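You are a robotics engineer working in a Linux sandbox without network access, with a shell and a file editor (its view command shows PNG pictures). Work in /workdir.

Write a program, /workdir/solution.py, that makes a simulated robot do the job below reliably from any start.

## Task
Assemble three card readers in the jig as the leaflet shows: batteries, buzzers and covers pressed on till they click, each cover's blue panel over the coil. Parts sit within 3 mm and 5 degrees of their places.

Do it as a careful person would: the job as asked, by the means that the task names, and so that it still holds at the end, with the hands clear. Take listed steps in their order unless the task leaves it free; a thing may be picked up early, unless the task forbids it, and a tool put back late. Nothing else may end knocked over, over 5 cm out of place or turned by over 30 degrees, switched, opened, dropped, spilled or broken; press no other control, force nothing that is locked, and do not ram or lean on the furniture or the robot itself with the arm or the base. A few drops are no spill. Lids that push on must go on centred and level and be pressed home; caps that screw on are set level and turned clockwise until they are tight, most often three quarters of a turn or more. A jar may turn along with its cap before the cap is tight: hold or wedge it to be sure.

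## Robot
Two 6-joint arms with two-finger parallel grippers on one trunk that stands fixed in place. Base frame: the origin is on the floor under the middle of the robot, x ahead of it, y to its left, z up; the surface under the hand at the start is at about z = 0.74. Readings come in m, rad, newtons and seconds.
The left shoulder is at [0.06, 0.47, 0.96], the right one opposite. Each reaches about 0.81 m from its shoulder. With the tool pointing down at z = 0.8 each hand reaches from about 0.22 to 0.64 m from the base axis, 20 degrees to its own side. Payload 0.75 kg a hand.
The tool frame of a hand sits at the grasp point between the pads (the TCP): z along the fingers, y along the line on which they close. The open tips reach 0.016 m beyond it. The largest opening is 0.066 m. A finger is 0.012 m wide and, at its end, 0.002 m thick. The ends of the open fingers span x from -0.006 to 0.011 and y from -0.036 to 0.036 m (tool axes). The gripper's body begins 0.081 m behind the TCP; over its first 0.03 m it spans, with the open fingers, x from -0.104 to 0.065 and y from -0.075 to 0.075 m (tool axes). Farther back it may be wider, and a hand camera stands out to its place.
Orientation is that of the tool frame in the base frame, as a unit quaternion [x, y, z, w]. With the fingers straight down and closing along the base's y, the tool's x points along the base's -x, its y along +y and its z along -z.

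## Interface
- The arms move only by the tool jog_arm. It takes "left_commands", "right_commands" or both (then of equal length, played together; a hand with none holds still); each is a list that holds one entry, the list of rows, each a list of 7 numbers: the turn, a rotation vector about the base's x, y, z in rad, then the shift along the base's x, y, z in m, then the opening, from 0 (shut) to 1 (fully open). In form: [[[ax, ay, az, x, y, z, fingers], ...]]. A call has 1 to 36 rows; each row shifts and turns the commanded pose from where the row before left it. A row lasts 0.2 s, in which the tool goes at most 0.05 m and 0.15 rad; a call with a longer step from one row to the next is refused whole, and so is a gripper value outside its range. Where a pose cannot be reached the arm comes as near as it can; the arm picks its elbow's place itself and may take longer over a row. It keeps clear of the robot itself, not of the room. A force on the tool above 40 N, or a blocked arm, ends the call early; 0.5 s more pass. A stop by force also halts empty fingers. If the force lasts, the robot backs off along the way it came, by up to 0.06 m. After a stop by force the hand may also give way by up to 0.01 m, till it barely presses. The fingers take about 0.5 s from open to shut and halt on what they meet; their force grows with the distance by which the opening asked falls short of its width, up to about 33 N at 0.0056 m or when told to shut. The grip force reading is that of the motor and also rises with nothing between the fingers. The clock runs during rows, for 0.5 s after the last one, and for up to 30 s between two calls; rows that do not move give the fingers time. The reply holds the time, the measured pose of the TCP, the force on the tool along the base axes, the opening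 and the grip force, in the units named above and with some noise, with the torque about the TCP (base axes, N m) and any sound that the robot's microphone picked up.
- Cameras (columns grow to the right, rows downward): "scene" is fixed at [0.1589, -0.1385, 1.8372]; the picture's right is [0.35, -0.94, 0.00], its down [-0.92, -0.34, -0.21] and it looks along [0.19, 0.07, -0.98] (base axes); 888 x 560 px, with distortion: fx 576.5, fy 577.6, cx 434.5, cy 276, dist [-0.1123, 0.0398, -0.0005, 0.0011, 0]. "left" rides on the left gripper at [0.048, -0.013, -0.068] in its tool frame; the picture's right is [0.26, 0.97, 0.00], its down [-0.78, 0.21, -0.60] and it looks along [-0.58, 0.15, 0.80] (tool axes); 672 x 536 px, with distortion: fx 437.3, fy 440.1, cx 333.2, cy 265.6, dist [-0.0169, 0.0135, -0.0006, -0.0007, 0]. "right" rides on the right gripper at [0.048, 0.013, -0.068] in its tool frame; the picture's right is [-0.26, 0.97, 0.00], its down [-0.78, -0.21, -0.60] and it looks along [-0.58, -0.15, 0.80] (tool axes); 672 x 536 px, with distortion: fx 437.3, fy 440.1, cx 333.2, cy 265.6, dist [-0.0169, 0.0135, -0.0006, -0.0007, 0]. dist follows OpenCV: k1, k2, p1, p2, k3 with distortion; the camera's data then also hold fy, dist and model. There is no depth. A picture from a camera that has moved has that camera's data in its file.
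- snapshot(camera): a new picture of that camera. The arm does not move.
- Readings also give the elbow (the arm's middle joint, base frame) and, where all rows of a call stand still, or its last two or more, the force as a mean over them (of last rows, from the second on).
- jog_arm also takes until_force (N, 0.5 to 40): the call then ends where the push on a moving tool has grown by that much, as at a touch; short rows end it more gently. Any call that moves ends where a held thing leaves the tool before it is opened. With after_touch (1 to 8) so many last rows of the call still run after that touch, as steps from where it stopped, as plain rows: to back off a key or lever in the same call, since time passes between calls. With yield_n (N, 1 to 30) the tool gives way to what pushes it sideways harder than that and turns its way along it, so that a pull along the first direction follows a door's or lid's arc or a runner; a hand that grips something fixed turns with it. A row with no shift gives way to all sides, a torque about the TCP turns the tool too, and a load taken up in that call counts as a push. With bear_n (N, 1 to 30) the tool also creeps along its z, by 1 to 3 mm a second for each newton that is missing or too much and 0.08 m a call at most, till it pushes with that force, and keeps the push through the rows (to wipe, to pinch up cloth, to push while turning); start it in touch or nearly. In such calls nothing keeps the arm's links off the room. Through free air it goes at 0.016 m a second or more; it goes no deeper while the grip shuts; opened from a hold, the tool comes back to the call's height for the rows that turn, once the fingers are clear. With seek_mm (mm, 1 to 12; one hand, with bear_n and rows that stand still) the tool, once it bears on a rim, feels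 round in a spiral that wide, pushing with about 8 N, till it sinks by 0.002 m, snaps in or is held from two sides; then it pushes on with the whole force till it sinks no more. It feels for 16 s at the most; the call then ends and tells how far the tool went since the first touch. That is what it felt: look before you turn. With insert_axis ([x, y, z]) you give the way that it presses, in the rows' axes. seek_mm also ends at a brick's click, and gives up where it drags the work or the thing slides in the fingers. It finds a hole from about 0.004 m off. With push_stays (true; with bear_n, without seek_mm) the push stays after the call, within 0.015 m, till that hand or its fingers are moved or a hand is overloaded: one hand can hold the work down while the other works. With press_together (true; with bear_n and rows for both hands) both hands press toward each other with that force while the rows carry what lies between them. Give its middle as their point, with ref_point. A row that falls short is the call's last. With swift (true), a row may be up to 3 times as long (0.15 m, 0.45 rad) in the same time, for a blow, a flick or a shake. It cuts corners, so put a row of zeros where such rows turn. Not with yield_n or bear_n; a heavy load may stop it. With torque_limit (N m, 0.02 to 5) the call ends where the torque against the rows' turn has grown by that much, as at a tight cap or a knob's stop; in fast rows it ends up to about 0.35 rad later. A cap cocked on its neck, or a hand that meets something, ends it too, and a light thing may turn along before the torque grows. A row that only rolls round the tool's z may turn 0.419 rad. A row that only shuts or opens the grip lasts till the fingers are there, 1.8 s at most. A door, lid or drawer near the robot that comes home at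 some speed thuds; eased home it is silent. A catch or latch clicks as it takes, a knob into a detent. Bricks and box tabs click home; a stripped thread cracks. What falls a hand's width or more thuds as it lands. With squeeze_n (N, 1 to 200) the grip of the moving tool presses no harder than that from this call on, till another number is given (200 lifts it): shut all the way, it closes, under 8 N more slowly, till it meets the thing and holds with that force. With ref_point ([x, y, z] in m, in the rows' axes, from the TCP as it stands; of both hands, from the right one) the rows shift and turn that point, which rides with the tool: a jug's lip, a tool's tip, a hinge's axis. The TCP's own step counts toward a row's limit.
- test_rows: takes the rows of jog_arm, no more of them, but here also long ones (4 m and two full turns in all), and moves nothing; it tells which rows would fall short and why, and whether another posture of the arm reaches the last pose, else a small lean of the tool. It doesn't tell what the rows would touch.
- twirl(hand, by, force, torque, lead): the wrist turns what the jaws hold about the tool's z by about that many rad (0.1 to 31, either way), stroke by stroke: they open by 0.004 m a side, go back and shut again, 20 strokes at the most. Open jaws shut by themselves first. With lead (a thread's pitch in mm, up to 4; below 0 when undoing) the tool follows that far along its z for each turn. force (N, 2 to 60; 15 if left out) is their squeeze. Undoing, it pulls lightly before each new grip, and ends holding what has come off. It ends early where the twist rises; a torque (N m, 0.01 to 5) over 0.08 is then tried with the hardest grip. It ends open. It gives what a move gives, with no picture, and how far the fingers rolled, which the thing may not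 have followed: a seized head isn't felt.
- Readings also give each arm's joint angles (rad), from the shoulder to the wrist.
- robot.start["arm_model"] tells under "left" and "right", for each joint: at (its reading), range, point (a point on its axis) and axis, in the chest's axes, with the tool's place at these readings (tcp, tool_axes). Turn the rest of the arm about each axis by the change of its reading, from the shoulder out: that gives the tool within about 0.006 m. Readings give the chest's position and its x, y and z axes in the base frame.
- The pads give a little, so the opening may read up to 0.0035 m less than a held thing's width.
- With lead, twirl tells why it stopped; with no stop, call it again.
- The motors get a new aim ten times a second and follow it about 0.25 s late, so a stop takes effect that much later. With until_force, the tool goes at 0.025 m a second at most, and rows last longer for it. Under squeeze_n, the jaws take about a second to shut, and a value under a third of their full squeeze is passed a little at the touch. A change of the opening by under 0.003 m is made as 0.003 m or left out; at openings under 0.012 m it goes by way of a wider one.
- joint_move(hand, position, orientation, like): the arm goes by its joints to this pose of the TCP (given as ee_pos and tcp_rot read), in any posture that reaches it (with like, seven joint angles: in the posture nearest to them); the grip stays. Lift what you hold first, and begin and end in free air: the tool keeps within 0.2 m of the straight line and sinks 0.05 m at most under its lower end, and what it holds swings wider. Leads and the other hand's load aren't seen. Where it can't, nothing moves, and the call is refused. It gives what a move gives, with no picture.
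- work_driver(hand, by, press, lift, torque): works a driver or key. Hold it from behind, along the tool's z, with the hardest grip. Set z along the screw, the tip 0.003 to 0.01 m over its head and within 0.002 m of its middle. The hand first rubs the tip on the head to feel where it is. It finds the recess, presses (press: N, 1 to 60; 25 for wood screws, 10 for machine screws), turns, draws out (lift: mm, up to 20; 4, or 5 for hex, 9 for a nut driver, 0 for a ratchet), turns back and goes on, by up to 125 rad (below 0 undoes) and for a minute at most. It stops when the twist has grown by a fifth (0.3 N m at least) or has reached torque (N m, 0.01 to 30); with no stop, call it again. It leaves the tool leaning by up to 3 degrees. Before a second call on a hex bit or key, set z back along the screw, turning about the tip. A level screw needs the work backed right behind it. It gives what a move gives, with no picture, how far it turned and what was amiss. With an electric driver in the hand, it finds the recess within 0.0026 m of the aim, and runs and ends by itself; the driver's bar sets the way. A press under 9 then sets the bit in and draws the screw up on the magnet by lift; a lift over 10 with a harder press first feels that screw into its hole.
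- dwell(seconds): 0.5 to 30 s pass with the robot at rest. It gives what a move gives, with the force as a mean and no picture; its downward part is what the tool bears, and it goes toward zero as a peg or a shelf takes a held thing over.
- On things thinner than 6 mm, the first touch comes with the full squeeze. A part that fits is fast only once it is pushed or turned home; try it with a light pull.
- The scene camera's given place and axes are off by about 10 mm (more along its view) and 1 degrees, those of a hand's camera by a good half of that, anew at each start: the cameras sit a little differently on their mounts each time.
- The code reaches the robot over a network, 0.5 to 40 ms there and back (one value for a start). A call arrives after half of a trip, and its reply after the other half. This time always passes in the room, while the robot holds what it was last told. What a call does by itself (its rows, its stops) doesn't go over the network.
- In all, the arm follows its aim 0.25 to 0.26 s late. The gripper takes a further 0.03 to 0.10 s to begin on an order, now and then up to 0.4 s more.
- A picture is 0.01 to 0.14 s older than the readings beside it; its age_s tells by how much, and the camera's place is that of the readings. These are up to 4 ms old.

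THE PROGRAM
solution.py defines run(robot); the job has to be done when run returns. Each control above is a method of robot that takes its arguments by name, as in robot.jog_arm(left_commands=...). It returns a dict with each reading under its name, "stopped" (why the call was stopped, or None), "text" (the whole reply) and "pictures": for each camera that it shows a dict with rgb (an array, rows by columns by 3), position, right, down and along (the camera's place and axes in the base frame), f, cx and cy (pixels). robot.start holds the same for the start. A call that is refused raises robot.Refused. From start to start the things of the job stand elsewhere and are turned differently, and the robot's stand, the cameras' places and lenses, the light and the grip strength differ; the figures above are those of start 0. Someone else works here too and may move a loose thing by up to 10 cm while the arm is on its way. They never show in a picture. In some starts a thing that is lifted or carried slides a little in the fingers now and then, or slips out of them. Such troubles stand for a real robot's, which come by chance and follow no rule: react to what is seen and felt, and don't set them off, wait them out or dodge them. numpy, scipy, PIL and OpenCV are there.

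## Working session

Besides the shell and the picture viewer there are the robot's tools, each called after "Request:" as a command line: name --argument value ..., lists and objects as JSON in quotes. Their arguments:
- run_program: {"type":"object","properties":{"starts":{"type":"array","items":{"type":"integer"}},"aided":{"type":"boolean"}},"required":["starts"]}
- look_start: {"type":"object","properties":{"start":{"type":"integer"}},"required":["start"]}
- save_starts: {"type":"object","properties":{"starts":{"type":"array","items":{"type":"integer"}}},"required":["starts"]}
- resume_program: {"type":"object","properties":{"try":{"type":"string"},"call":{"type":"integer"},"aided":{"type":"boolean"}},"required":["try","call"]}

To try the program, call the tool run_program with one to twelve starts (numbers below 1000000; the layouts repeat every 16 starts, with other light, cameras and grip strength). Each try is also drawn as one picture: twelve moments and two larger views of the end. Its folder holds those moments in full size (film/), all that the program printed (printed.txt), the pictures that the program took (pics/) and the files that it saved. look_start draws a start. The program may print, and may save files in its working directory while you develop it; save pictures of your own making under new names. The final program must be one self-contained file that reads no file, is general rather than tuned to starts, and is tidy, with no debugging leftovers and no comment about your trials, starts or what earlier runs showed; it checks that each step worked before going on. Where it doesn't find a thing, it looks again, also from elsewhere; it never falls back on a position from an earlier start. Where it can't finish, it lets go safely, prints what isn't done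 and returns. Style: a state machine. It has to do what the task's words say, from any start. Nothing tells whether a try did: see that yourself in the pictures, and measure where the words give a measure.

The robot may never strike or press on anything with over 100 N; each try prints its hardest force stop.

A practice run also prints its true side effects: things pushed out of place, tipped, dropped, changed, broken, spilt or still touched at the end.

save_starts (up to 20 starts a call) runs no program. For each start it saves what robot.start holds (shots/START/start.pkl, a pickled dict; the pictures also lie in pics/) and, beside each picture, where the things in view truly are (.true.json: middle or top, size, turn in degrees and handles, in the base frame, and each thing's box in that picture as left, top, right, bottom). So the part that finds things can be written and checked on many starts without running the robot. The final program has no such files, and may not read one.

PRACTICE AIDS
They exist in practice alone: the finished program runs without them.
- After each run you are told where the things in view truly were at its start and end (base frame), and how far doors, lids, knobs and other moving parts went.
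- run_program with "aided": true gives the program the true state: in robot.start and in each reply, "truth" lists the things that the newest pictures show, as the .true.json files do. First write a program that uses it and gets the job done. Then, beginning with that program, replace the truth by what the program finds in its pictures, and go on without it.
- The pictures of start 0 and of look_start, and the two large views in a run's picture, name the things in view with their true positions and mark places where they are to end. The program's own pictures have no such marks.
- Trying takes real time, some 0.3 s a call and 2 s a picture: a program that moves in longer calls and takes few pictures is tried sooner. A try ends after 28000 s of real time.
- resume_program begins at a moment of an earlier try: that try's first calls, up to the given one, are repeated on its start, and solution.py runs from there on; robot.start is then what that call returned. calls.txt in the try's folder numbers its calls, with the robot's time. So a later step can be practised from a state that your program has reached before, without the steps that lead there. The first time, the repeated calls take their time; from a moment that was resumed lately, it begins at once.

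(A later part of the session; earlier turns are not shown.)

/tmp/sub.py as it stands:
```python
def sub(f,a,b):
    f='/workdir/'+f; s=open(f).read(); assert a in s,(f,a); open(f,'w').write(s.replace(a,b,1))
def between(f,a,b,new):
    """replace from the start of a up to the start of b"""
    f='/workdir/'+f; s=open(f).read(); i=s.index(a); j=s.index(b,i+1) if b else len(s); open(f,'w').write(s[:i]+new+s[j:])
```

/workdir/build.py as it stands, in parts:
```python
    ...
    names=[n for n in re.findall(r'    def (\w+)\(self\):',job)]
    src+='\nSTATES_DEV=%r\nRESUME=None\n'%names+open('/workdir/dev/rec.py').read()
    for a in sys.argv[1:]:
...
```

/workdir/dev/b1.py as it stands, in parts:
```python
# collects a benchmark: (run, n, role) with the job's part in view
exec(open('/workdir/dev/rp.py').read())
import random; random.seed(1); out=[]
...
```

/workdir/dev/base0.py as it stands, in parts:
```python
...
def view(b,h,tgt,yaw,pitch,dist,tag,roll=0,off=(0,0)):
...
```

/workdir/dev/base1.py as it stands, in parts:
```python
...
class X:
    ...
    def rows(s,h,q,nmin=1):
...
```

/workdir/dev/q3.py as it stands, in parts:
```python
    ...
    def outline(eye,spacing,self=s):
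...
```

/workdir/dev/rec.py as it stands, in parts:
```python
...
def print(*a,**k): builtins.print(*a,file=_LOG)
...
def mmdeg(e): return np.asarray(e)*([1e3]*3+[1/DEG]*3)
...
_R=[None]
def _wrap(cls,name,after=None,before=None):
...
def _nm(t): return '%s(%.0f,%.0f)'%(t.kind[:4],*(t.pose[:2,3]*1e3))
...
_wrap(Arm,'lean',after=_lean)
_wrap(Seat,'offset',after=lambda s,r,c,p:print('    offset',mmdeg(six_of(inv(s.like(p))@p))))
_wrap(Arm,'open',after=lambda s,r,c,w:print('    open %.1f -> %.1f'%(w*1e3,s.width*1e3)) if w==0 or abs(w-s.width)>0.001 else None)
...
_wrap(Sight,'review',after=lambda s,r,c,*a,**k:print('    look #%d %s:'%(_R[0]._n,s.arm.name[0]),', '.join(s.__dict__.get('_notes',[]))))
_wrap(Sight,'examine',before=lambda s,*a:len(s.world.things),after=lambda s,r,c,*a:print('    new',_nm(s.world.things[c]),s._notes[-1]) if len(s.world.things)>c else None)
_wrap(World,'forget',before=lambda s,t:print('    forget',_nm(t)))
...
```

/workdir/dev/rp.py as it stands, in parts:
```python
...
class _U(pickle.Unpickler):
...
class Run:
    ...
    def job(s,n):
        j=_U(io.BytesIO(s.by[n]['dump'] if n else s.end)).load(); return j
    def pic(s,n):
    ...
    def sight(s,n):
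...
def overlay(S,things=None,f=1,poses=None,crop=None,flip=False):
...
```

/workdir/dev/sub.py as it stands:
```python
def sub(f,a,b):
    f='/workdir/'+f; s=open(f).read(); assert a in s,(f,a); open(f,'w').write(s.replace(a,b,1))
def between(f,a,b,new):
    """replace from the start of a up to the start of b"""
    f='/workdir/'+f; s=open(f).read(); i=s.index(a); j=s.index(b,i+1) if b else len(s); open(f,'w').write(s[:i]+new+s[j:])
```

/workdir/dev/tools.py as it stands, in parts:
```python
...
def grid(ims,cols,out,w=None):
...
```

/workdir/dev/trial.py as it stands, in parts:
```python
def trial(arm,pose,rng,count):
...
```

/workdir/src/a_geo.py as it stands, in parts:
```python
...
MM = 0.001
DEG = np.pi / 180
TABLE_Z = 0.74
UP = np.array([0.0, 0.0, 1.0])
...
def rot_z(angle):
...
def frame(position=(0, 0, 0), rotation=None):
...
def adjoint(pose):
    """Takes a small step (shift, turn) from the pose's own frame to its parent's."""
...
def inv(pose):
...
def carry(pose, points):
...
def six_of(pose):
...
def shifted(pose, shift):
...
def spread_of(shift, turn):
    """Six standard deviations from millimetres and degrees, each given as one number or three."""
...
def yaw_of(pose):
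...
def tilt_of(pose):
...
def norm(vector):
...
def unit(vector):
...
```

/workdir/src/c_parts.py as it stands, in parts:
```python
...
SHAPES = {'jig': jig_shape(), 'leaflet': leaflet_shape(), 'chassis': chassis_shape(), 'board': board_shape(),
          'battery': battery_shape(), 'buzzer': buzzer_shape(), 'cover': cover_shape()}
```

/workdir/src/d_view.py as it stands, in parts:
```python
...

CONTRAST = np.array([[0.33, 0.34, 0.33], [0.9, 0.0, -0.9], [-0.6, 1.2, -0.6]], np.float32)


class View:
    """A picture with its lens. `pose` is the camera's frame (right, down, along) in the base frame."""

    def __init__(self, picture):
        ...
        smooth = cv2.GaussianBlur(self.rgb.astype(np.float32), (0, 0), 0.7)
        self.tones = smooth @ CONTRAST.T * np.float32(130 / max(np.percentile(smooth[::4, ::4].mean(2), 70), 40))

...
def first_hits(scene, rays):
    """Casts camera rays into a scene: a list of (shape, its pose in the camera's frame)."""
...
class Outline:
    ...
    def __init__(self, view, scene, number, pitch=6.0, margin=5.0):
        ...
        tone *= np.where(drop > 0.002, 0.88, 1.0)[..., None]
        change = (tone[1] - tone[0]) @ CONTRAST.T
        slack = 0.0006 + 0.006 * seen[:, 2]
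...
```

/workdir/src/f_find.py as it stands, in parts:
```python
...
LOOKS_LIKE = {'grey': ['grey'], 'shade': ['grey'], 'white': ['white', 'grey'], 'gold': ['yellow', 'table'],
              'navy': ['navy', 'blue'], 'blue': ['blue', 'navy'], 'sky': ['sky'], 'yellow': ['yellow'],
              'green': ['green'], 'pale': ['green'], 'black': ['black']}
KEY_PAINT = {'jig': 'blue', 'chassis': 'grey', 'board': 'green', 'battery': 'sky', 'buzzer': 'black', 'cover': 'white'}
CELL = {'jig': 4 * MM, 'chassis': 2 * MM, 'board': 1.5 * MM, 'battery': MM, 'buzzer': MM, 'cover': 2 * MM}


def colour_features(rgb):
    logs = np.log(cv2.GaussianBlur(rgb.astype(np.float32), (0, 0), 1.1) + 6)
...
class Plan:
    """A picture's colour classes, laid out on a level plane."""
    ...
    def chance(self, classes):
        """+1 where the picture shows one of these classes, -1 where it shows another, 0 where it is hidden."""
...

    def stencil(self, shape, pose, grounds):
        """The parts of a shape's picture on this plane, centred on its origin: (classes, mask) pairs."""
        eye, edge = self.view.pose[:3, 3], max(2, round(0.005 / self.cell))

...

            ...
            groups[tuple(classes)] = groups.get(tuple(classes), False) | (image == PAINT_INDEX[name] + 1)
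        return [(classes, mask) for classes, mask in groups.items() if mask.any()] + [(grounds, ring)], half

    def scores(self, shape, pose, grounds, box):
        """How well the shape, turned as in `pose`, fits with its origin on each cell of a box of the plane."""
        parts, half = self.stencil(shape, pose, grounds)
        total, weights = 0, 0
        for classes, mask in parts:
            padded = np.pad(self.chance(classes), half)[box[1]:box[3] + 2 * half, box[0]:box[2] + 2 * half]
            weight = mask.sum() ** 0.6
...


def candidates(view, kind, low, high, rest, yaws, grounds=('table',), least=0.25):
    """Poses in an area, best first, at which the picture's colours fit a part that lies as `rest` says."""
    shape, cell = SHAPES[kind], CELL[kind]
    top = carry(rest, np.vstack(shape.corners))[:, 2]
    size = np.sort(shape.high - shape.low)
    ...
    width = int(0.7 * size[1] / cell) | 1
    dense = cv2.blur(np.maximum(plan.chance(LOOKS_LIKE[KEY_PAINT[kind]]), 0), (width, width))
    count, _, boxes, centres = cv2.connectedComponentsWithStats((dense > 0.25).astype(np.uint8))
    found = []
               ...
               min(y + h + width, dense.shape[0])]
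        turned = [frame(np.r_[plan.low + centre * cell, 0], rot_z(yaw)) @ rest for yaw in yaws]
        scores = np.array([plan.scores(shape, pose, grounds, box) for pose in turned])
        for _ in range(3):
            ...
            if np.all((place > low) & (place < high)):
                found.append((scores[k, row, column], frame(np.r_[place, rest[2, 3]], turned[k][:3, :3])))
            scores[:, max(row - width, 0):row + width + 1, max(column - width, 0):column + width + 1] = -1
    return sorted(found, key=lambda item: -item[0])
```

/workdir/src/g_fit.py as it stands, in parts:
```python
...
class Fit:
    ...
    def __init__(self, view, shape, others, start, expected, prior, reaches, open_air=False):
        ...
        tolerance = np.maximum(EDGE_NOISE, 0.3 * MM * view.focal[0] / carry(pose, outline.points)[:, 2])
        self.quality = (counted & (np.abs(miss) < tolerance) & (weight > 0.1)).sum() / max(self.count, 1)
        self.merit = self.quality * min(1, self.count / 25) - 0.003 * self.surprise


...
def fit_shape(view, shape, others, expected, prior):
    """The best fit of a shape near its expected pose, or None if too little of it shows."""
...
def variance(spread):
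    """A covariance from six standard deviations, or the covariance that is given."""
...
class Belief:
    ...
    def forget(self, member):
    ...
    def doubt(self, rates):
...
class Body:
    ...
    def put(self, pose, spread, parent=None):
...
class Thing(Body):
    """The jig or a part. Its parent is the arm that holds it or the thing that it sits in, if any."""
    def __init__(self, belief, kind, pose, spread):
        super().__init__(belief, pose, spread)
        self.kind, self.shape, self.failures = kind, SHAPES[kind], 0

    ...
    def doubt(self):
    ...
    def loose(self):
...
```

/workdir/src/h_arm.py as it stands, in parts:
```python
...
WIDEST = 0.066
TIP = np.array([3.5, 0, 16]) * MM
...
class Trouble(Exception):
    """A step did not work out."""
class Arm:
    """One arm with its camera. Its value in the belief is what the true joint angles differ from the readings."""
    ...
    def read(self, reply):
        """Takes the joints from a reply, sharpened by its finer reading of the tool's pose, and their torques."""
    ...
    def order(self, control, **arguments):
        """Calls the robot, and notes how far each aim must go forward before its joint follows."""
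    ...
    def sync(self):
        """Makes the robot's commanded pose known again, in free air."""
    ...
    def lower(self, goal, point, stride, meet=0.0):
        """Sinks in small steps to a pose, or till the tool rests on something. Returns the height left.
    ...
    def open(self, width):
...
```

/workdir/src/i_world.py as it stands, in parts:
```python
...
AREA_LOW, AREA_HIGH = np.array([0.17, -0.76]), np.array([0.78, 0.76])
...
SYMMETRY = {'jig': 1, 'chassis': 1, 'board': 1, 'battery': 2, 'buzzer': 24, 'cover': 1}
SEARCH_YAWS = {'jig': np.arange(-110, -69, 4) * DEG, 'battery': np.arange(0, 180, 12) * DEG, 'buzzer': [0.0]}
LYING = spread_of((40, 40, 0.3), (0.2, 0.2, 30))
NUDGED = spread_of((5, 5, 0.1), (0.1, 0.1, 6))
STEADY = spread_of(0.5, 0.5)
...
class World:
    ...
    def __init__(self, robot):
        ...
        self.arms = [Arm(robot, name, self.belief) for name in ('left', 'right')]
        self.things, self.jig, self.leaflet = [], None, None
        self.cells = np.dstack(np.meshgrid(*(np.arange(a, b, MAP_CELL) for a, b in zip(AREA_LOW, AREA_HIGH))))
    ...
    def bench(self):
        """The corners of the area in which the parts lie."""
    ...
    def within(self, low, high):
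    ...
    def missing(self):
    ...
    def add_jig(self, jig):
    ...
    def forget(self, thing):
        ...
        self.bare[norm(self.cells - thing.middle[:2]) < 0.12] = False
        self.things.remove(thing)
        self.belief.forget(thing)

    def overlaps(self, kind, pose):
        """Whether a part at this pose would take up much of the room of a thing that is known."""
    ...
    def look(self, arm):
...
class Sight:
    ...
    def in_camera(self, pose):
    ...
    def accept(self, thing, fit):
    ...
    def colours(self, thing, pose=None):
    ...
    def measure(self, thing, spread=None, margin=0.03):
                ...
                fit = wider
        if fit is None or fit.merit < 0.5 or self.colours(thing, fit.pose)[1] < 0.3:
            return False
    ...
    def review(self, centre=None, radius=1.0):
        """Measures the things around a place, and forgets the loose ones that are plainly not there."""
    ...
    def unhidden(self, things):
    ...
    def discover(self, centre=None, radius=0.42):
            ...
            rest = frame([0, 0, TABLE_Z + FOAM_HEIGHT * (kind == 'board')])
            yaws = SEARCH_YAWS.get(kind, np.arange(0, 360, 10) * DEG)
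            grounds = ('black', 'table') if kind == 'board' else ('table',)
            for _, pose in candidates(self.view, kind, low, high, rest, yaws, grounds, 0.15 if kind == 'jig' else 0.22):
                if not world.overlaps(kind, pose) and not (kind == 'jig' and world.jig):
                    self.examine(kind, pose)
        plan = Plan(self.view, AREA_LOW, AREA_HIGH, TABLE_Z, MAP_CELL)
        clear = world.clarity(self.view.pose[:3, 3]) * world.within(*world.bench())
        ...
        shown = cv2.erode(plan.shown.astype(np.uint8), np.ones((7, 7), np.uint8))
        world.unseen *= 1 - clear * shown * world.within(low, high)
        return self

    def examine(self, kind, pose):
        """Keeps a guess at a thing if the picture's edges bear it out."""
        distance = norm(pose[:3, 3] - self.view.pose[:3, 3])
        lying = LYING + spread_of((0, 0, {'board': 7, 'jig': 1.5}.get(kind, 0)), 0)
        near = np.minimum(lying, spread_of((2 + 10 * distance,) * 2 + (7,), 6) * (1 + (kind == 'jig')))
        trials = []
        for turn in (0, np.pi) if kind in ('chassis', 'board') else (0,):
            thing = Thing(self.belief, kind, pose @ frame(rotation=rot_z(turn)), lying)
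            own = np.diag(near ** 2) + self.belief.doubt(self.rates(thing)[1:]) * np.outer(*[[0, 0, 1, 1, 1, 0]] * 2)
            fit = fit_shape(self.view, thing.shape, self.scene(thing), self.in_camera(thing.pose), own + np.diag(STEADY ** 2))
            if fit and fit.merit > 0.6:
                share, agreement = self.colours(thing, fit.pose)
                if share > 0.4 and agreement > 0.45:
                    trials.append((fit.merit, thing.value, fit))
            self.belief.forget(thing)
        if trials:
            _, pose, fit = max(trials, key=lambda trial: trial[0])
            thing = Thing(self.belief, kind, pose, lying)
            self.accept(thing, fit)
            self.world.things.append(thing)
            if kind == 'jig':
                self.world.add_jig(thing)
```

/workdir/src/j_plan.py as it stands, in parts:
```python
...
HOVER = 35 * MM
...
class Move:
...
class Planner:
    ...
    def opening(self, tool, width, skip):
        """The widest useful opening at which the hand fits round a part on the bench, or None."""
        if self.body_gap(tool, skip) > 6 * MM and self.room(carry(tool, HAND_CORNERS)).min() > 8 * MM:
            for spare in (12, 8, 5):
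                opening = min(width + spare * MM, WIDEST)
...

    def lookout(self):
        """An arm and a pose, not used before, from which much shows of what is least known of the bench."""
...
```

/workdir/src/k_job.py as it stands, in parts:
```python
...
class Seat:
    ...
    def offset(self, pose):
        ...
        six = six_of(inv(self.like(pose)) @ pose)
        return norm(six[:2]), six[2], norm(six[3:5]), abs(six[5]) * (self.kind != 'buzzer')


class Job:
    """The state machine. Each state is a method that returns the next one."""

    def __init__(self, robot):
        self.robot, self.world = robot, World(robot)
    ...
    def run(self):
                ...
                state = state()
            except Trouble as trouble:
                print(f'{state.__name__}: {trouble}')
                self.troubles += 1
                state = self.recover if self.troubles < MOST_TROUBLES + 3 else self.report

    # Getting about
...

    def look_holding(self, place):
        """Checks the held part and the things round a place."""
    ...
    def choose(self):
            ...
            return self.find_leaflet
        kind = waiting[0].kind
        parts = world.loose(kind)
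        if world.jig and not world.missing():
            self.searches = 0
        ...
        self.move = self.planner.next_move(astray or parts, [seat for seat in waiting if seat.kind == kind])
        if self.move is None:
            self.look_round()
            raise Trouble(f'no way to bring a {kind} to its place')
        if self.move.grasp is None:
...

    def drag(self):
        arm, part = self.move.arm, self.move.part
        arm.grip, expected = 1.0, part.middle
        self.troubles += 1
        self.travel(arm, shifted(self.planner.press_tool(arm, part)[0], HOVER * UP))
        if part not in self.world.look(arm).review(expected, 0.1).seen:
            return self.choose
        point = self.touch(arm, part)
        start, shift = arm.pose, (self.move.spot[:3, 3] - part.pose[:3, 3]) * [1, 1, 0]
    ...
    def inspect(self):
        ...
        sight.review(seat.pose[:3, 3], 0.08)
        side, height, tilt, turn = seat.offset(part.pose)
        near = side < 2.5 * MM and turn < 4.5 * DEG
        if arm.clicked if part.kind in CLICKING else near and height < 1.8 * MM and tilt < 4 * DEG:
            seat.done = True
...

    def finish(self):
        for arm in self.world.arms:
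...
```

View /workdir/v/z7.png

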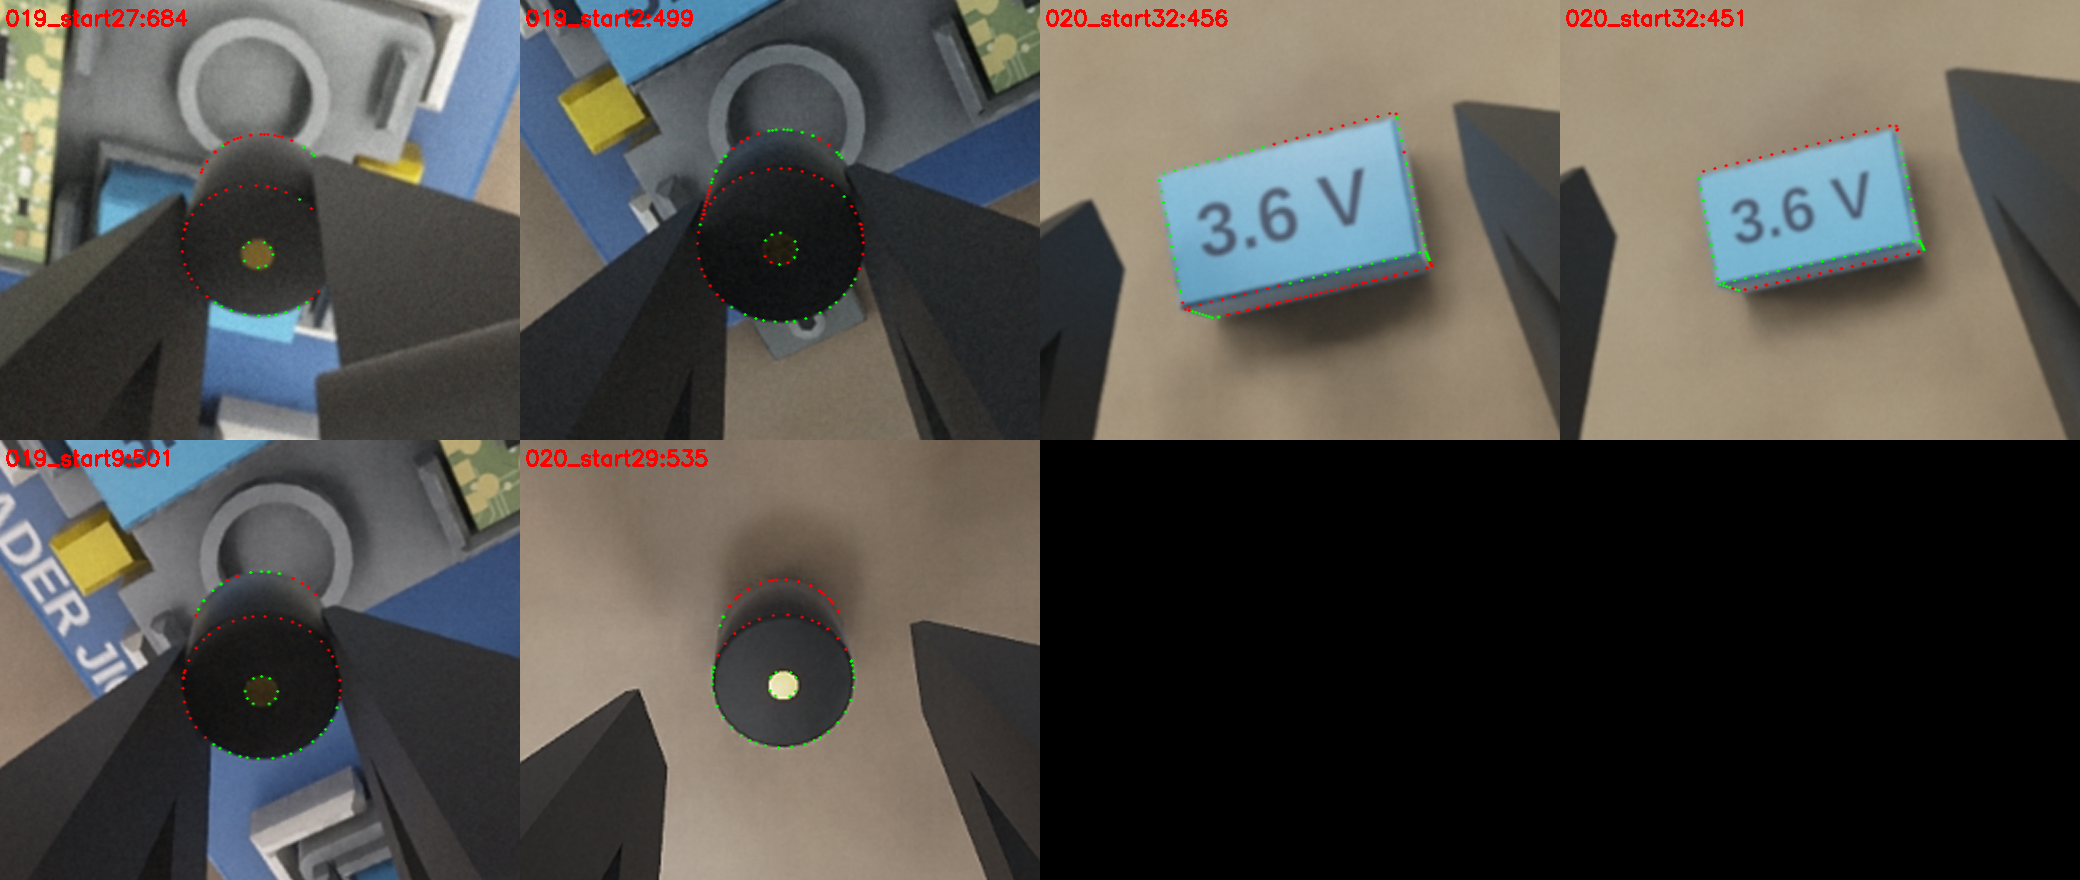

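```bash
cd /workdir && export OMP_NUM_THREADS=1 OPENBLAS_NUM_THREADS=1 && cp -r src /tmp/src_a && cat > /tmp/e.py <<'E'
exec(open('/workdir/dev/sub.py').read())
sub('src/g_fit.py',"""        self.quality = (counted & (np.abs(miss) < tolerance) & (weight > 0.1)).sum() / max(self.count, 1)
""","""        plain = counted * np.minimum(norm(outline.change) / 40, 1)
        self.quality = plain[(np.abs(miss) < tolerance) & (weight > 0.1)].sum() / max(plain.sum(), 1)
""")
E
python3 /tmp/e.py; python3 dev/b2.py battery buzzer; cp -r src /tmp/src_b; cat > /tmp/e.py <<'E'
exec(open('/workdir/dev/sub.py').read())
sub('src/d_view.py',"""class View:""","""def tones_of(rgb):
    \"\"\"Lightness and two hues, on a scale on which a shadow dims the hues' contrast little.\"\"\"
    return np.float32(KK) * np.log(rgb + np.float32(CC)) @ CONTRAST.T


class View:""")
sub('src/d_view.py',"smooth @ CONTRAST.T * np.float32(130 / max(np.percentile(smooth[::4, ::4].mean(2), 70), 40))","tones_of(smooth * np.float32(130 / max(np.percentile(smooth[::4, ::4].mean(2), 70), 40)))")
sub('src/d_view.py',"change = (tone[1] - tone[0]) @ CONTRAST.T","change = tones_of(tone[1]) - tones_of(tone[0])")
sub('src/d_view.py',"CONTRAST =","import os\nCC=float(os.environ.get('CC',30));KK=CC+110\nCONTRAST =")
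E
python3 /tmp/e.py; for c in 15 50; do CC=$c python3 dev/b2.py battery buzzer; done
```

```text
battery  n 80 merit p2/10/50 0.50 0.72 0.94  <0.5: 2  col p2/10 0.33 0.46 | off>1mm  7 of which merit>.55  5 | wrong merit p50/95/max 0.06 0.12 0.14
buzzer   n 82 merit p2/10/50 0.55 0.71 0.90  <0.5: 1  col p2/10 0.72 0.76 | off>1mm 12 of which merit>.55  7 | wrong merit p50/95/max 0.05 0.16 0.25
[('020_start32', 456, 'battery', 'close', np.float64(0.45)), ('020_start32', 451, 'battery', 'hover', np.float64(0.46)), ('019_start27', 684, 'buzzer', 'over', np.float64(0.49)), ('019_start2', 499, 'buzzer', 'over', np.float64(0.52)), ('020_start37', 422, 'battery', 'over', np.float64(0.53)), ('020_start32', 484, 'battery', 'close', np.float64(0.54))]
battery  n 80 merit p2/10/50 0.53 0.69 0.89  <0.5: 1  col p2/10 0.33 0.46 | off>1mm 14 of which merit>.55  8 | wrong merit p50/95/max 0.05 0.12 0.14
buzzer   n 82 merit p2/10/50 0.55 0.67 0.84  <0.5: 1  col p2/10 0.71 0.77 | off>1mm 11 of which merit>.55  7 | wrong merit p50/95/max 0.08 0.25 0.34
[('020_start32', 456, 'battery', 'close', np.float64(0.49)), ('019_start27', 684, 'buzzer', 'over', np.float64(0.49)), ('020_start32', 451, 'battery', 'hover', np.float64(0.53)), ('020_start32', 451, 'battery', 'hover', np.float64(0.53)), ('020_start29', 535, 'buzzer', 'close', np.float64(0.53)), ('020_start32', 484, 'battery', 'close', np.float64(0.53))]
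battery  n 80 merit p2/10/50 0.47 0.69 0.90  <0.5: 3  col p2/10 0.33 0.46 | off>1mm 15 of which merit>.55  9 | wrong merit p50/95/max 0.05 0.10 0.12
buzzer   n 82 merit p2/10/50 0.57 0.69 0.86  <0.5: 0  col p2/10 0.71 0.77 | off>1mm  9 of which merit>.55  5 | wrong merit p50/95/max 0.06 0.19 0.35
[('020_start32', 456, 'battery', 'close', np.float64(0.45)), ('020_start32', 451, 'battery', 'hover', np.float64(0.47)), ('020_start32', 451, 'battery', 'hover', np.float64(0.47)), ('019_start27', 684, 'buzzer', 'over', np.float64(0.51)), ('020_start32', 484, 'battery', 'close', np.float64(0.52)), ('020_start37', 422, 'battery', 'over', np.float64(0.53))]
```

```bash
cd /workdir && export OMP_NUM_THREADS=1 OPENBLAS_NUM_THREADS=1 && cp /tmp/src_b/*.py src/ && cat >> dev/b2.py <<'E'
print([(r[8][4:],r[9],r[0][:4],r[1],'%.1fmm %.2f/%.2f'%(r[4]*1e3,r[2],r[5])) for r in res if r[4]>0.001])
E
python3 dev/b2.py
```

```text
battery  n 80 merit p2/10/50 0.53 0.73 0.93  <0.5: 1  col p2/10 0.33 0.46 | off>1mm  8 of which merit>.55  5 | wrong merit p50/95/max 0.06 0.11 0.14
board    n 99 merit p2/10/50 0.65 0.68 0.82  <0.5: 0  col p2/10 0.74 0.79 | off>1mm  1 of which merit>.55  0 | wrong merit p50/95/max 0.06 0.09 0.16
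buzzer   n 82 merit p2/10/50 0.57 0.70 0.90  <0.5: 1  col p2/10 0.72 0.76 | off>1mm 12 of which merit>.55  5 | wrong merit p50/95/max 0.05 0.20 0.30
chassis  n100 merit p2/10/50 0.58 0.63 0.71  <0.5: 0  col p2/10 0.63 0.71 | off>1mm  0 of which merit>.55  0 | wrong merit p50/95/max 0.03 0.06 0.09
cover    n 80 merit p2/10/50 0.82 0.87 0.99  <0.5: 0  col p2/10 0.87 0.92 | off>1mm  0 of which merit>.55  0 | wrong merit p50/95/max 0.02 0.05 0.07
[('020_start32', 456, 'battery', 'close', np.float64(0.46)), ('019_start27', 684, 'buzzer', 'over', np.float64(0.49)), ('020_start32', 451, 'battery', 'hover', np.float64(0.52)), ('020_start37', 422, 'battery', 'over', np.float64(0.53)), ('020_start32', 484, 'battery', 'close', np.float64(0.54)), ('020_start32', 451, 'battery', 'hover', np.float64(0.55))]
[('start13', 606, 'buzz', 'over', '1.2mm 0.81/0.85'), ('start2', 426, 'batt', 'held', '1.4mm 0.88/0.82'), ('start2', 571, 'buzz', 'over', '7.8mm 0.57/0.50'), ('start23', 279, 'boar', 'close', '1.9mm 0.74/0.48'), ('start30', 577, 'buzz', 'over', '1.3mm 0.72/0.54'), ('start30', 487, 'batt', 'seated', '4.7mm 1.00/0.60'), ('start5', 326, 'batt', 'over', '14.4mm 0.78/0.34'), ('start5', 453, 'buzz', 'over', '18.7mm 0.82/0.38'), ('start9', 501, 'buzz', 'over', '1.0mm 0.61/0.62'), ('start9', 434, 'batt', 'over', '1.3mm 0.72/0.71'), ('start17', 520, 'buzz', 'over', '11.2mm 0.85/0.17'), ('start20', 594, 'buzz', 'over', '12.5mm 0.86/0.09'), ('start20', 445, 'batt', 'over', '1.2mm 0.75/0.75'), ('start29', 578, 'buzz', 'seated', '1.7mm 0.98/0.86'), ('start32', 779, 'buzz', 'seated', '1.4mm 0.80/0.78'), ('start32', 540, 'batt', 'seated', '1.9mm 0.85/0.61'), ('start32', 451, 'batt', 'hover', '1.3mm 0.52/0.54'), ('start35', 556, 'buzz', 'held', '6.1mm 0.90/0.62'), ('start35', 478, 'buzz', 'over',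 '5.4mm 0.69/0.55'), ('start37', 492, 'buzz', 'over', '13.8mm 0.88/0.23'), ('start37', 422, 'batt', 'over', '16.4mm 0.53/0.49')]
```

```bash
cd /workdir && grep -l -E "left the (tool|fingers)|leaves|slipp" runs/0{15,19,20}*/log.txt; for r in 020_start44; do ./pl $r | grep -B4 -A12 -m1 -E "was stopped|left the fingers"; done; for r in $(grep -l -E "was stopped" runs/0{15,19,20}*/log.txt); do echo $r; grep -E "was stopped" $r | cut -c1-200 | head -2; done
```

```text
runs/015_start11/log.txt
runs/019_start27/log.txt
runs/020_start44/log.txt
 held #333 q0.58 n628 s1 [-0.1 0.1 -0.1 -0.5 -0.8 -0.3]
 look #333 r: boar q0.58 s1, batt q1.00 s0, buzz q0.92 s0
[#333 424s] BRING 
 #334 stopped in row 14 (right hand): the held thing left the tool; the commanded pose is now the measured one ['stopped in row 14 (right hand): the held thing left the tool; the commanded pose is now the measured one']
bring: the right arm was stopped: stopped in row 14 (right hand): the held thing left the tool; the commanded pose is now the measured one
[#334 429s] RECOVER 
 forget boar(483,-176)
 unseen #339 chas(464,-175)
 look #339 r: leaf q1.00 s0, jig q0.81 s3, boar q0.73 s1, buzz q0.88 s0
[#339 433s] SEARCH 
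 look #341 r: leaf q1.00 s1, jig q0.79 s2, chas q0.62 s3, chas q0.68 s0, boar q0.86 s1, cove q0.99 s1, batt q1.00 s1, batt q1.00 s0, buzz q0.79 s0, buzz q0.92 s0, buzz q0.92 s0
[#341 437s] SEARCH 
 look #343 r: leaf q1.00 s2, jig q0.78 s1, chas q0.72 s0, chas q0.58 s1, chas q0.72 s0, boar q0.89 s1, boar q0.80 s1, batt q1.00 s0, buzz q1.00 s0
[#343 442s] SEARCH 
 look #345 r: leaf q0.65 s0, cove q1.00 s0, cove q0.90 s0, buzz q0.84 s1
[#345 447s] SEARCH 
 look #348 l: leaf q1.00 s0, jig q0.84 s1, chas q0.70 s1, boar q0.74 s1
runs/015_start12/log.txt
approach: the right arm was stopped: stopped in row 32 (right hand): the force on the tool passed its limit at 47 N (the readings are from after the stop); the commanded pose is now the measured one
approach: the right arm was stopped: stopped in row 5 (right hand): the force on the tool passed its limit at 40 N (the readings are from after the stop); the commanded pose is now the measured one
runs/019_start27/log.txt
bring: the right arm was stopped: stopped in row 5 (right hand): the held thing left the tool; the commanded pose is now the measured one
runs/020_start44/log.txt
bring: the right arm was stopped: stopped in row 14 (right hand): the held thing left the tool; the commanded pose is now the measured one
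```

```bash
cd /workdir && export OMP_NUM_THREADS=1 OPENBLAS_NUM_THREADS=1 && cat > /tmp/e.py <<'E'
exec(open('/workdir/dev/sub.py').read())
# stencil: ring of anything but the key paint
sub('src/f_find.py','''        """The parts of a shape's picture on this plane, centred on its origin: (classes, mask) pairs."""''',
'''        """The parts of a shape's picture on this plane, centred on its origin: pairs of a chance map and a mask."""''')
sub('src/f_find.py',"return [(classes, mask) for classes, mask in groups.items() if mask.any()] + [(grounds, ring)], half",
"return [(self.chance(classes), mask) for classes, mask in groups.items() if mask.any()] + [(ground, ring)], half")
sub('src/f_find.py',"def stencil(self, shape, pose, grounds)","def stencil(self, shape, pose, ground)")
sub('src/f_find.py',"def scores(self, shape, pose, grounds, box)","def scores(self, shape, pose, ground, box)")
sub('src/f_find.py',"self.stencil(shape, pose, grounds)","self.stencil(shape, pose, ground)")
sub('src/f_find.py',"for classes, mask in parts:\n            padded = np.pad(self.chance(classes), half)","for chance, mask in parts:\n            padded = np.pad(chance, half)")
between('src/f_find.py',"def candidates(","    top = carry(rest",'''def candidates(view, kind, low, high, rest, grounds, least):
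    """Poses in an area, best first, at which the picture's colours fit a part that lies as `rest` says.

    It lies on one of these colours or, with none given, on any but its own."""
    shape, cell = SHAPES[kind], CELL[kind]
''')
sub('src/f_find.py',"""    dense = cv2.blur(np.maximum(plan.chance(LOOKS_LIKE[KEY_PAINT[kind]]), 0), (width, width))
""","""    own = plan.chance(LOOKS_LIKE[KEY_PAINT[kind]])
    dense, ground = cv2.blur(np.maximum(own, 0), (width, width)), plan.chance(grounds) if grounds else -own
""")
sub('src/f_find.py',"rot_z(yaw)) @ rest for yaw in yaws]","rot_z(yaw)) @ rest for yaw in SEARCH_YAWS[kind]]")
sub('src/f_find.py',"plan.scores(shape, pose, grounds, box)","plan.scores(shape, pose, ground, box)")
sub('src/f_find.py',"found.append((scores[k, row, column], frame(np.r_[place, rest[2, 3]], turned[k][:3, :3])))","found.append((-scores[k, row, column], frame(np.r_[place, rest[2, 3]], turned[k][:3, :3])))")
sub('src/f_find.py',"return sorted(found, key=lambda item: -item[0])","return [pose for _, pose in sorted(found, key=lambda item: item[0])]")
sub('src/f_find.py',"""'cover': 2 * MM}
""","""'cover': 2 * MM}
SEARCH_YAWS = {'jig': np.arange(-110, -69, 4) * DEG, 'battery': np.arange(0, 180, 12) * DEG, 'buzzer': [0.0],
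               **dict.fromkeys(('chassis', 'board', 'cover'), np.arange(0, 360, 10) * DEG)}
""")
sub('src/i_world.py',"""SEARCH_YAWS = {'jig': np.arange(-110, -69, 4) * DEG, 'battery': np.arange(0, 180, 12) * DEG, 'buzzer': [0.0]}
""","")
sub('src/i_world.py',"NUDGED =","FALLEN = spread_of((40, 40, 12), (12, 12, 30))\nNUDGED =")
sub('src/i_world.py',"self.things, self.jig, self.leaflet = [], None, None","self.things, self.lost, self.jig, self.leaflet = [], [], None, None")
sub('src/i_world.py',"""        self.things.remove(thing)
        self.belief.forget(thing)
""","""        self.lost.append((thing.kind, thing.middle))
        self.things.remove(thing)
        self.belief.forget(thing)

    def double_of(self, kind, middle, but=None):
        return any(thing is not but and thing.kind == kind and norm(thing.middle - middle) < 8 * MM
                   for thing in self.things)

    def tidy(self):
        \"\"\"Drops the things that were found twice, and the notes on lost ones that have turned up.\"\"\"
        for thing in self.things[::-1]:
            if thing.loose and self.double_of(thing.kind, thing.middle, thing):
                self.things.remove(thing)
                self.belief.forget(thing)
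        self.lost = [(kind, place) for kind, place in self.lost if kind in self.missing()]
""")
sub('src/i_world.py',"if fit is None or fit.merit < 0.5 or self.colours(thing, fit.pose)[1] < 0.3:","if fit is None or fit.merit < 0.44 or self.colours(thing, fit.pose)[1] < 0.25:")
between('src/i_world.py',"            yaws = SEARCH_YAWS.get","        plan = Plan(self.view, AREA_LOW","""            grounds = ('black', 'table') if kind == 'board' else ('table',)
            for pose in candidates(self.view, kind, low, high, rest, grounds, 0.15 if kind == 'jig' else 0.22):
                if not world.overlaps(kind, pose) and not (kind == 'jig' and world.jig):
                    self.examine_lying(kind, pose)
""")
between('src/i_world.py',"        world.unseen *= 1 - clear",None,'''        world.unseen *= 1 - clear * shown * world.within(low, high)
        for kind in world.missing():
            places = np.array([place[:2] for lost, place in world.lost if lost == kind])
            if len(places):
                self.discover_fallen(kind, *np.clip([places.min(0) - 0.15, places.max(0) + 0.15], *world.bench()))
        return self

    def discover_fallen(self, kind, low, high):
        """Finds a part that may lie askew, and on top of other things."""
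        shape, things, eye = SHAPES[kind], self.world.things, self.view.pose[:3, 3]
        self.view.clear = self.unhidden([thing for thing in things if thing.kind == kind or thing is self.arm.held])
        scene = [(thing.shape, self.in_camera(thing.pose)) for thing in things]
        foot = np.stack(np.meshgrid(*np.outer(shape.high[:2], np.linspace(-0.7, 0.7, 12)), 0), -1).reshape(-1, 3)
        for pose in candidates(self.view, kind, low, high, frame([0, 0, TABLE_Z + 0.018]), (), 0.2)[:4]:
            rays = unit(carry(self.in_camera(pose), foot))
            heights = carry(self.view.pose, rays * np.minimum(first_hits(scene, rays)[0], 9)[:, None])[:, 2]
            ray = carry(pose, shape.middle) - eye
            ray /= min(ray[2], -0.01)
            pose = shifted(pose, (np.clip(np.percentile(heights, 85), TABLE_Z, TABLE_Z + 0.05) - pose[2, 3]) * ray)
            along = np.r_[8 * MM * ray @ pose[:3, :3], 0, 0, 0]
            part = self.examine(kind, pose, FALLEN, variance(spread_of(4, (12, 12, 8))) + np.outer(along, along))
            if part:
                part.fallen = True

    def examine_lying(self, kind, pose):
        lying = LYING + spread_of((0, 0, {'board': 7, 'jig': 1.5}.get(kind, 0)), 0)
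        sideways = 2 + 10 * norm(pose[:3, 3] - self.view.pose[:3, 3])
        near = np.minimum(lying, spread_of((sideways, sideways, 7), 6) * (1 + (kind == 'jig')))
        thing = self.examine(kind, pose, lying, variance(near))
        if thing and kind == 'jig':
            self.world.add_jig(thing)

    def examine(self, kind, pose, spread, near):
        """Keeps and returns a guess at a thing if the picture's edges bear it out within the covariance `near`."""
        trials, level = [], np.outer(*[[0, 0, 1, 1, 1, 0]] * 2)
        for turn in (0, np.pi) if kind in ('chassis', 'board') else (0,):
            turned = frame(rotation=rot_z(turn))
            thing, rates = Thing(self.belief, kind, pose @ turned, spread), adjoint(turned)
            prior = rates @ near @ rates.T + self.belief.doubt(self.rates(thing)[1:]) * level + variance(STEADY)
            fit = fit_shape(self.view, thing.shape, self.scene(thing), self.in_camera(thing.pose), prior)
            if fit and fit.merit > 0.6:
                share, agreement = self.colours(thing, fit.pose)
                middle = carry(self.view.pose @ fit.pose, thing.shape.middle)
                if share > 0.4 and agreement > 0.45 and not self.world.double_of(kind, middle):
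                    trials.append((fit.merit, thing.value, fit))
            self.belief.forget(thing)
        if not trials:
            return None
        _, pose, fit = max(trials, key=lambda trial: trial[0])
        thing = Thing(self.belief, kind, pose, spread)
        self.accept(thing, fit)
        self.world.things.append(thing)
        return thing
''')
sub('src/g_fit.py',"self.kind, self.shape, self.failures = kind, SHAPES[kind], 0","self.kind, self.shape, self.failures, self.fallen = kind, SHAPES[kind], 0, False")
# planner: fingers above the bench
sub('src/j_plan.py',"""        if self.body_gap(tool, skip) > 6 * MM and self.room(carry(tool, HAND_CORNERS)).min() > 8 * MM:
""","""        tips = carry(tool, [[3.5 * MM, side * (width / 2 + 6 * MM), 16 * MM] for side in (-1, 1)])
        if tips[:, 2].min() < TABLE_Z - 2 * MM:
            return None
        if self.body_gap(tool, skip) > 6 * MM and self.room(carry(tool, HAND_CORNERS)).min() > 8 * MM:
""")
# job
sub('src/k_job.py',"""            except Trouble as trouble:""","""            except (Trouble, ValueError, cv2.error) as trouble:""")
sub('src/k_job.py',"""                state = self.recover if self.troubles < MOST_TROUBLES + 3 else self.report
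""","""                if state == self.abandon:
                    state = self.report
                else:
                    state = self.recover if self.troubles < MOST_TROUBLES + 3 else self.abandon
""")
sub('src/k_job.py',"""        kind = waiting[0].kind
        parts = world.loose(kind)
""","""        world.tidy()
        kind = waiting[0].kind
        parts = world.loose(kind)
        for part in parts:
            if part.fallen:
                self.move, part.fallen = Move(0, self.planner.arm_for(part), part), False
                return self.visit if self.move.arm else self.choose
""")
sub('src/k_job.py',"""    def drag(self):
        arm, part = self.move.arm, self.move.part
        arm.grip, expected = 1.0, part.middle
        self.troubles += 1
        self.travel(arm, shifted(self.planner.press_tool(arm, part)[0], HOVER * UP))
        if part not in self.world.look(arm).review(expected, 0.1).seen:
            return self.choose
""","""    def visit(self):
        \"\"\"Takes a close look at a part that fell. One that lies in an open seat is inspected there.\"\"\"
        arm, part = self.move.arm, self.move.part
        self.troubles += 0.25
        if not self.look_closely(arm, part):
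            if part in self.world.things:
                self.world.forget(part)
            return self.choose
        for seat in self.seats:
            if seat.kind == part.kind and not seat.done and seat.takes(part.pose):
                self.move.seat, seat.part, seat.presses, arm.clicked = seat, part, 0, False
                part.put(part.pose, spread_of(1, 2), seat.base)
                return self.inspect
        return self.choose

    def drag(self):
        arm, part, expected = self.move.arm, self.move.part, self.move.part.middle
        self.troubles += 1
        if not self.look_closely(arm, part):
            return self.choose
""")
sub('src/k_job.py',"""    def look_holding(self, place):""","""    def look_closely(self, arm, part):
        arm.grip = 1.0
        self.travel(arm, shifted(self.planner.press_tool(arm, part)[0], HOVER * UP))
        return part in self.world.look(arm).review(part.middle, 0.1).seen

    def look_holding(self, place):""")
sub('src/k_job.py',"""abs(six[5]) * (self.kind != 'buzzer')
""","""abs(six[5]) * (self.kind != 'buzzer')

    def takes(self, pose):
        \"\"\"Whether a part at this pose needs no more than a push.\"\"\"
        side, _, _, turn = self.offset(pose)
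        return side < 2.5 * MM and turn < 4.5 * DEG
""")
sub('src/k_job.py',"""        side, height, tilt, turn = seat.offset(part.pose)
        near = side < 2.5 * MM and turn < 4.5 * DEG
""","""        (_, height, tilt, _), near = seat.offset(part.pose), seat.takes(part.pose)
""")
sub('src/k_job.py',"""        if self.move is None:
            return self.choose
        arm, seat""","""        if self.move is None or self.move.arm is None:
            return self.choose
        arm, seat""")
sub('src/k_job.py',"""    def finish(self):""","""    def abandon(self):
        \"\"\"Sets down what a hand still holds, right where it is.\"\"\"
        for arm in self.world.arms:
            if arm.held:
                arm.sync()
                arm.lower(shifted(arm.pose, (TABLE_Z - arm.held.pose[2, 3]) * UP), TIP, 6 * MM)
                self.let_go(arm.held.pose, STEADY)
        return self.finish()

    def finish(self):""")
sub('src/j_plan.py',"""    def lookout(self):""","""    def arm_for(self, part):
        \"\"\"The arm that reaches the top of a part with the least strain, or None.\"\"\"
        tools = {arm: self.press_tool(arm, part)[0] for arm in self.world.arms}
        arms = [arm for arm, tool in tools.items() if tool is not None]
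        return min(arms, key=lambda arm: self.strain(arm, tools[arm]), default=None)

    def lookout(self):""")
sub('dev/rec.py',"_wrap(Seat,'offset',after=lambda s,r,c,p:print('    offset',mmdeg(six_of(inv(s.like(p))@p))))","_wrap(Seat,'takes',after=lambda s,r,c,p:print('    offset',mmdeg(six_of(inv(s.like(p))@p))))")
sub('dev/rec.py',"print('    new',_nm(s.world.things[c]),s._notes[-1])","print('    new',_nm(s.world.things[c]),s._notes[-1],'z%.0f t%.0f'%(1e3*(s.world.things[c].pose[2,3]-TABLE_Z),tilt_of(s.world.things[c].pose)/DEG),'FALLEN' if a[2] is FALLEN else '')")
sub('dev/rp.py',"j=_U(io.BytesIO(s.by[n]['dump'] if n else s.end)).load(); return j","""j=_U(io.BytesIO(s.by[n]['dump'] if n else s.end)).load(); j.world.__dict__.setdefault('lost',[])
        for t in j.world.things: t.__dict__.setdefault('fallen',False)
        return j""")
E
python3 /tmp/e.py && cat > dev/sab.py <<'E'
# ======== dev: drops a part now and then while it is brought (test of the recovery)
_SAB=dict(rng=None,kinds=[],count=0)
_jog=Arm.jog
def _sabjog(self,rows,rest=0):
    R=_R[0]
    if _SAB['rng'] is None: _SAB['rng']=np.random.default_rng(int(abs(R.start['left_ee_pos'][0]*1e4)+R.start['pictures']['left']['rgb'].sum())%100000)
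    g=_SAB['rng']
    if R._state=='bring' and self.held and len(rows)>3 and _SAB['count']<6 and _SAB['kinds'].count(self.held.kind)<2 and g.random()<0.4:
        _SAB['count']+=1; _SAB['kinds'].append(self.held.kind)
        k=int(min(len(rows)-1,len(rows)*(0.35+0.75*g.random()))); k0=max(0,k-33)
        if k0: _jog(self,rows[:k0])
        wide=min(1.0,(self.width+0.008)/WIDEST)
        cmd=[[*map(float,r),0.0] for r in rows[k0:k]]+[[*map(float,r),wide] for r in (rows+[np.zeros(6)]*2)[k:k+2]]
        self.order(self.robot.jog_arm,**{f'{self.name}_commands':[cmd]}); _jog(self,[],3); self.in_step=False
        raise Trouble('SABOTAGE %s row %d/%d'%(self.held.kind,k,len(rows)))
    _jog(self,rows,rest)
Arm.jog=_sabjog
E
cat > dev/s1.py <<'E'
# stray search on a recorded picture: s1.py RUN kind n...
exec(open('/workdir/dev/rp.py').read())
R=Run(sys.argv[1]); kind=sys.argv[2]; ims=[]
for n in map(int,sys.argv[3:]):
    S=R.sight(n); w=S.world; S.review(); 
    if not w.lost: w.lost=[(kind,w.jig.pose[:3,3])]
    c=len(w.things); t=time.time(); S.discover()
    print(n,'%.1fs'%(time.time()-t),[(th.kind,th.fallen,np.round(th.middle*1e3),round(tilt_of(th.pose)/DEG),round(yaw_of(th.pose)/DEG)) for th in w.things[c:]])
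    ims.append(overlay(S,w.things[c:] or [w.jig]))
grid(ims,3,'s1.png')
E
python3 dev/s1.py 020_start44 board 339 341 343 345 348 350
```

```text
339 2.3s [('board', True, array([ 487., -175.,  775.]), 1, -90)]
341 2.1s [('board', True, array([ 486., -175.,  776.]), 3, -90)]
343 2.8s []
345 1.2s []
348 0.9s []
350 0.7s []
```

```bash
cd /workdir && python3 build.py dev/sab.py
```

```text
built 2391 lines
```

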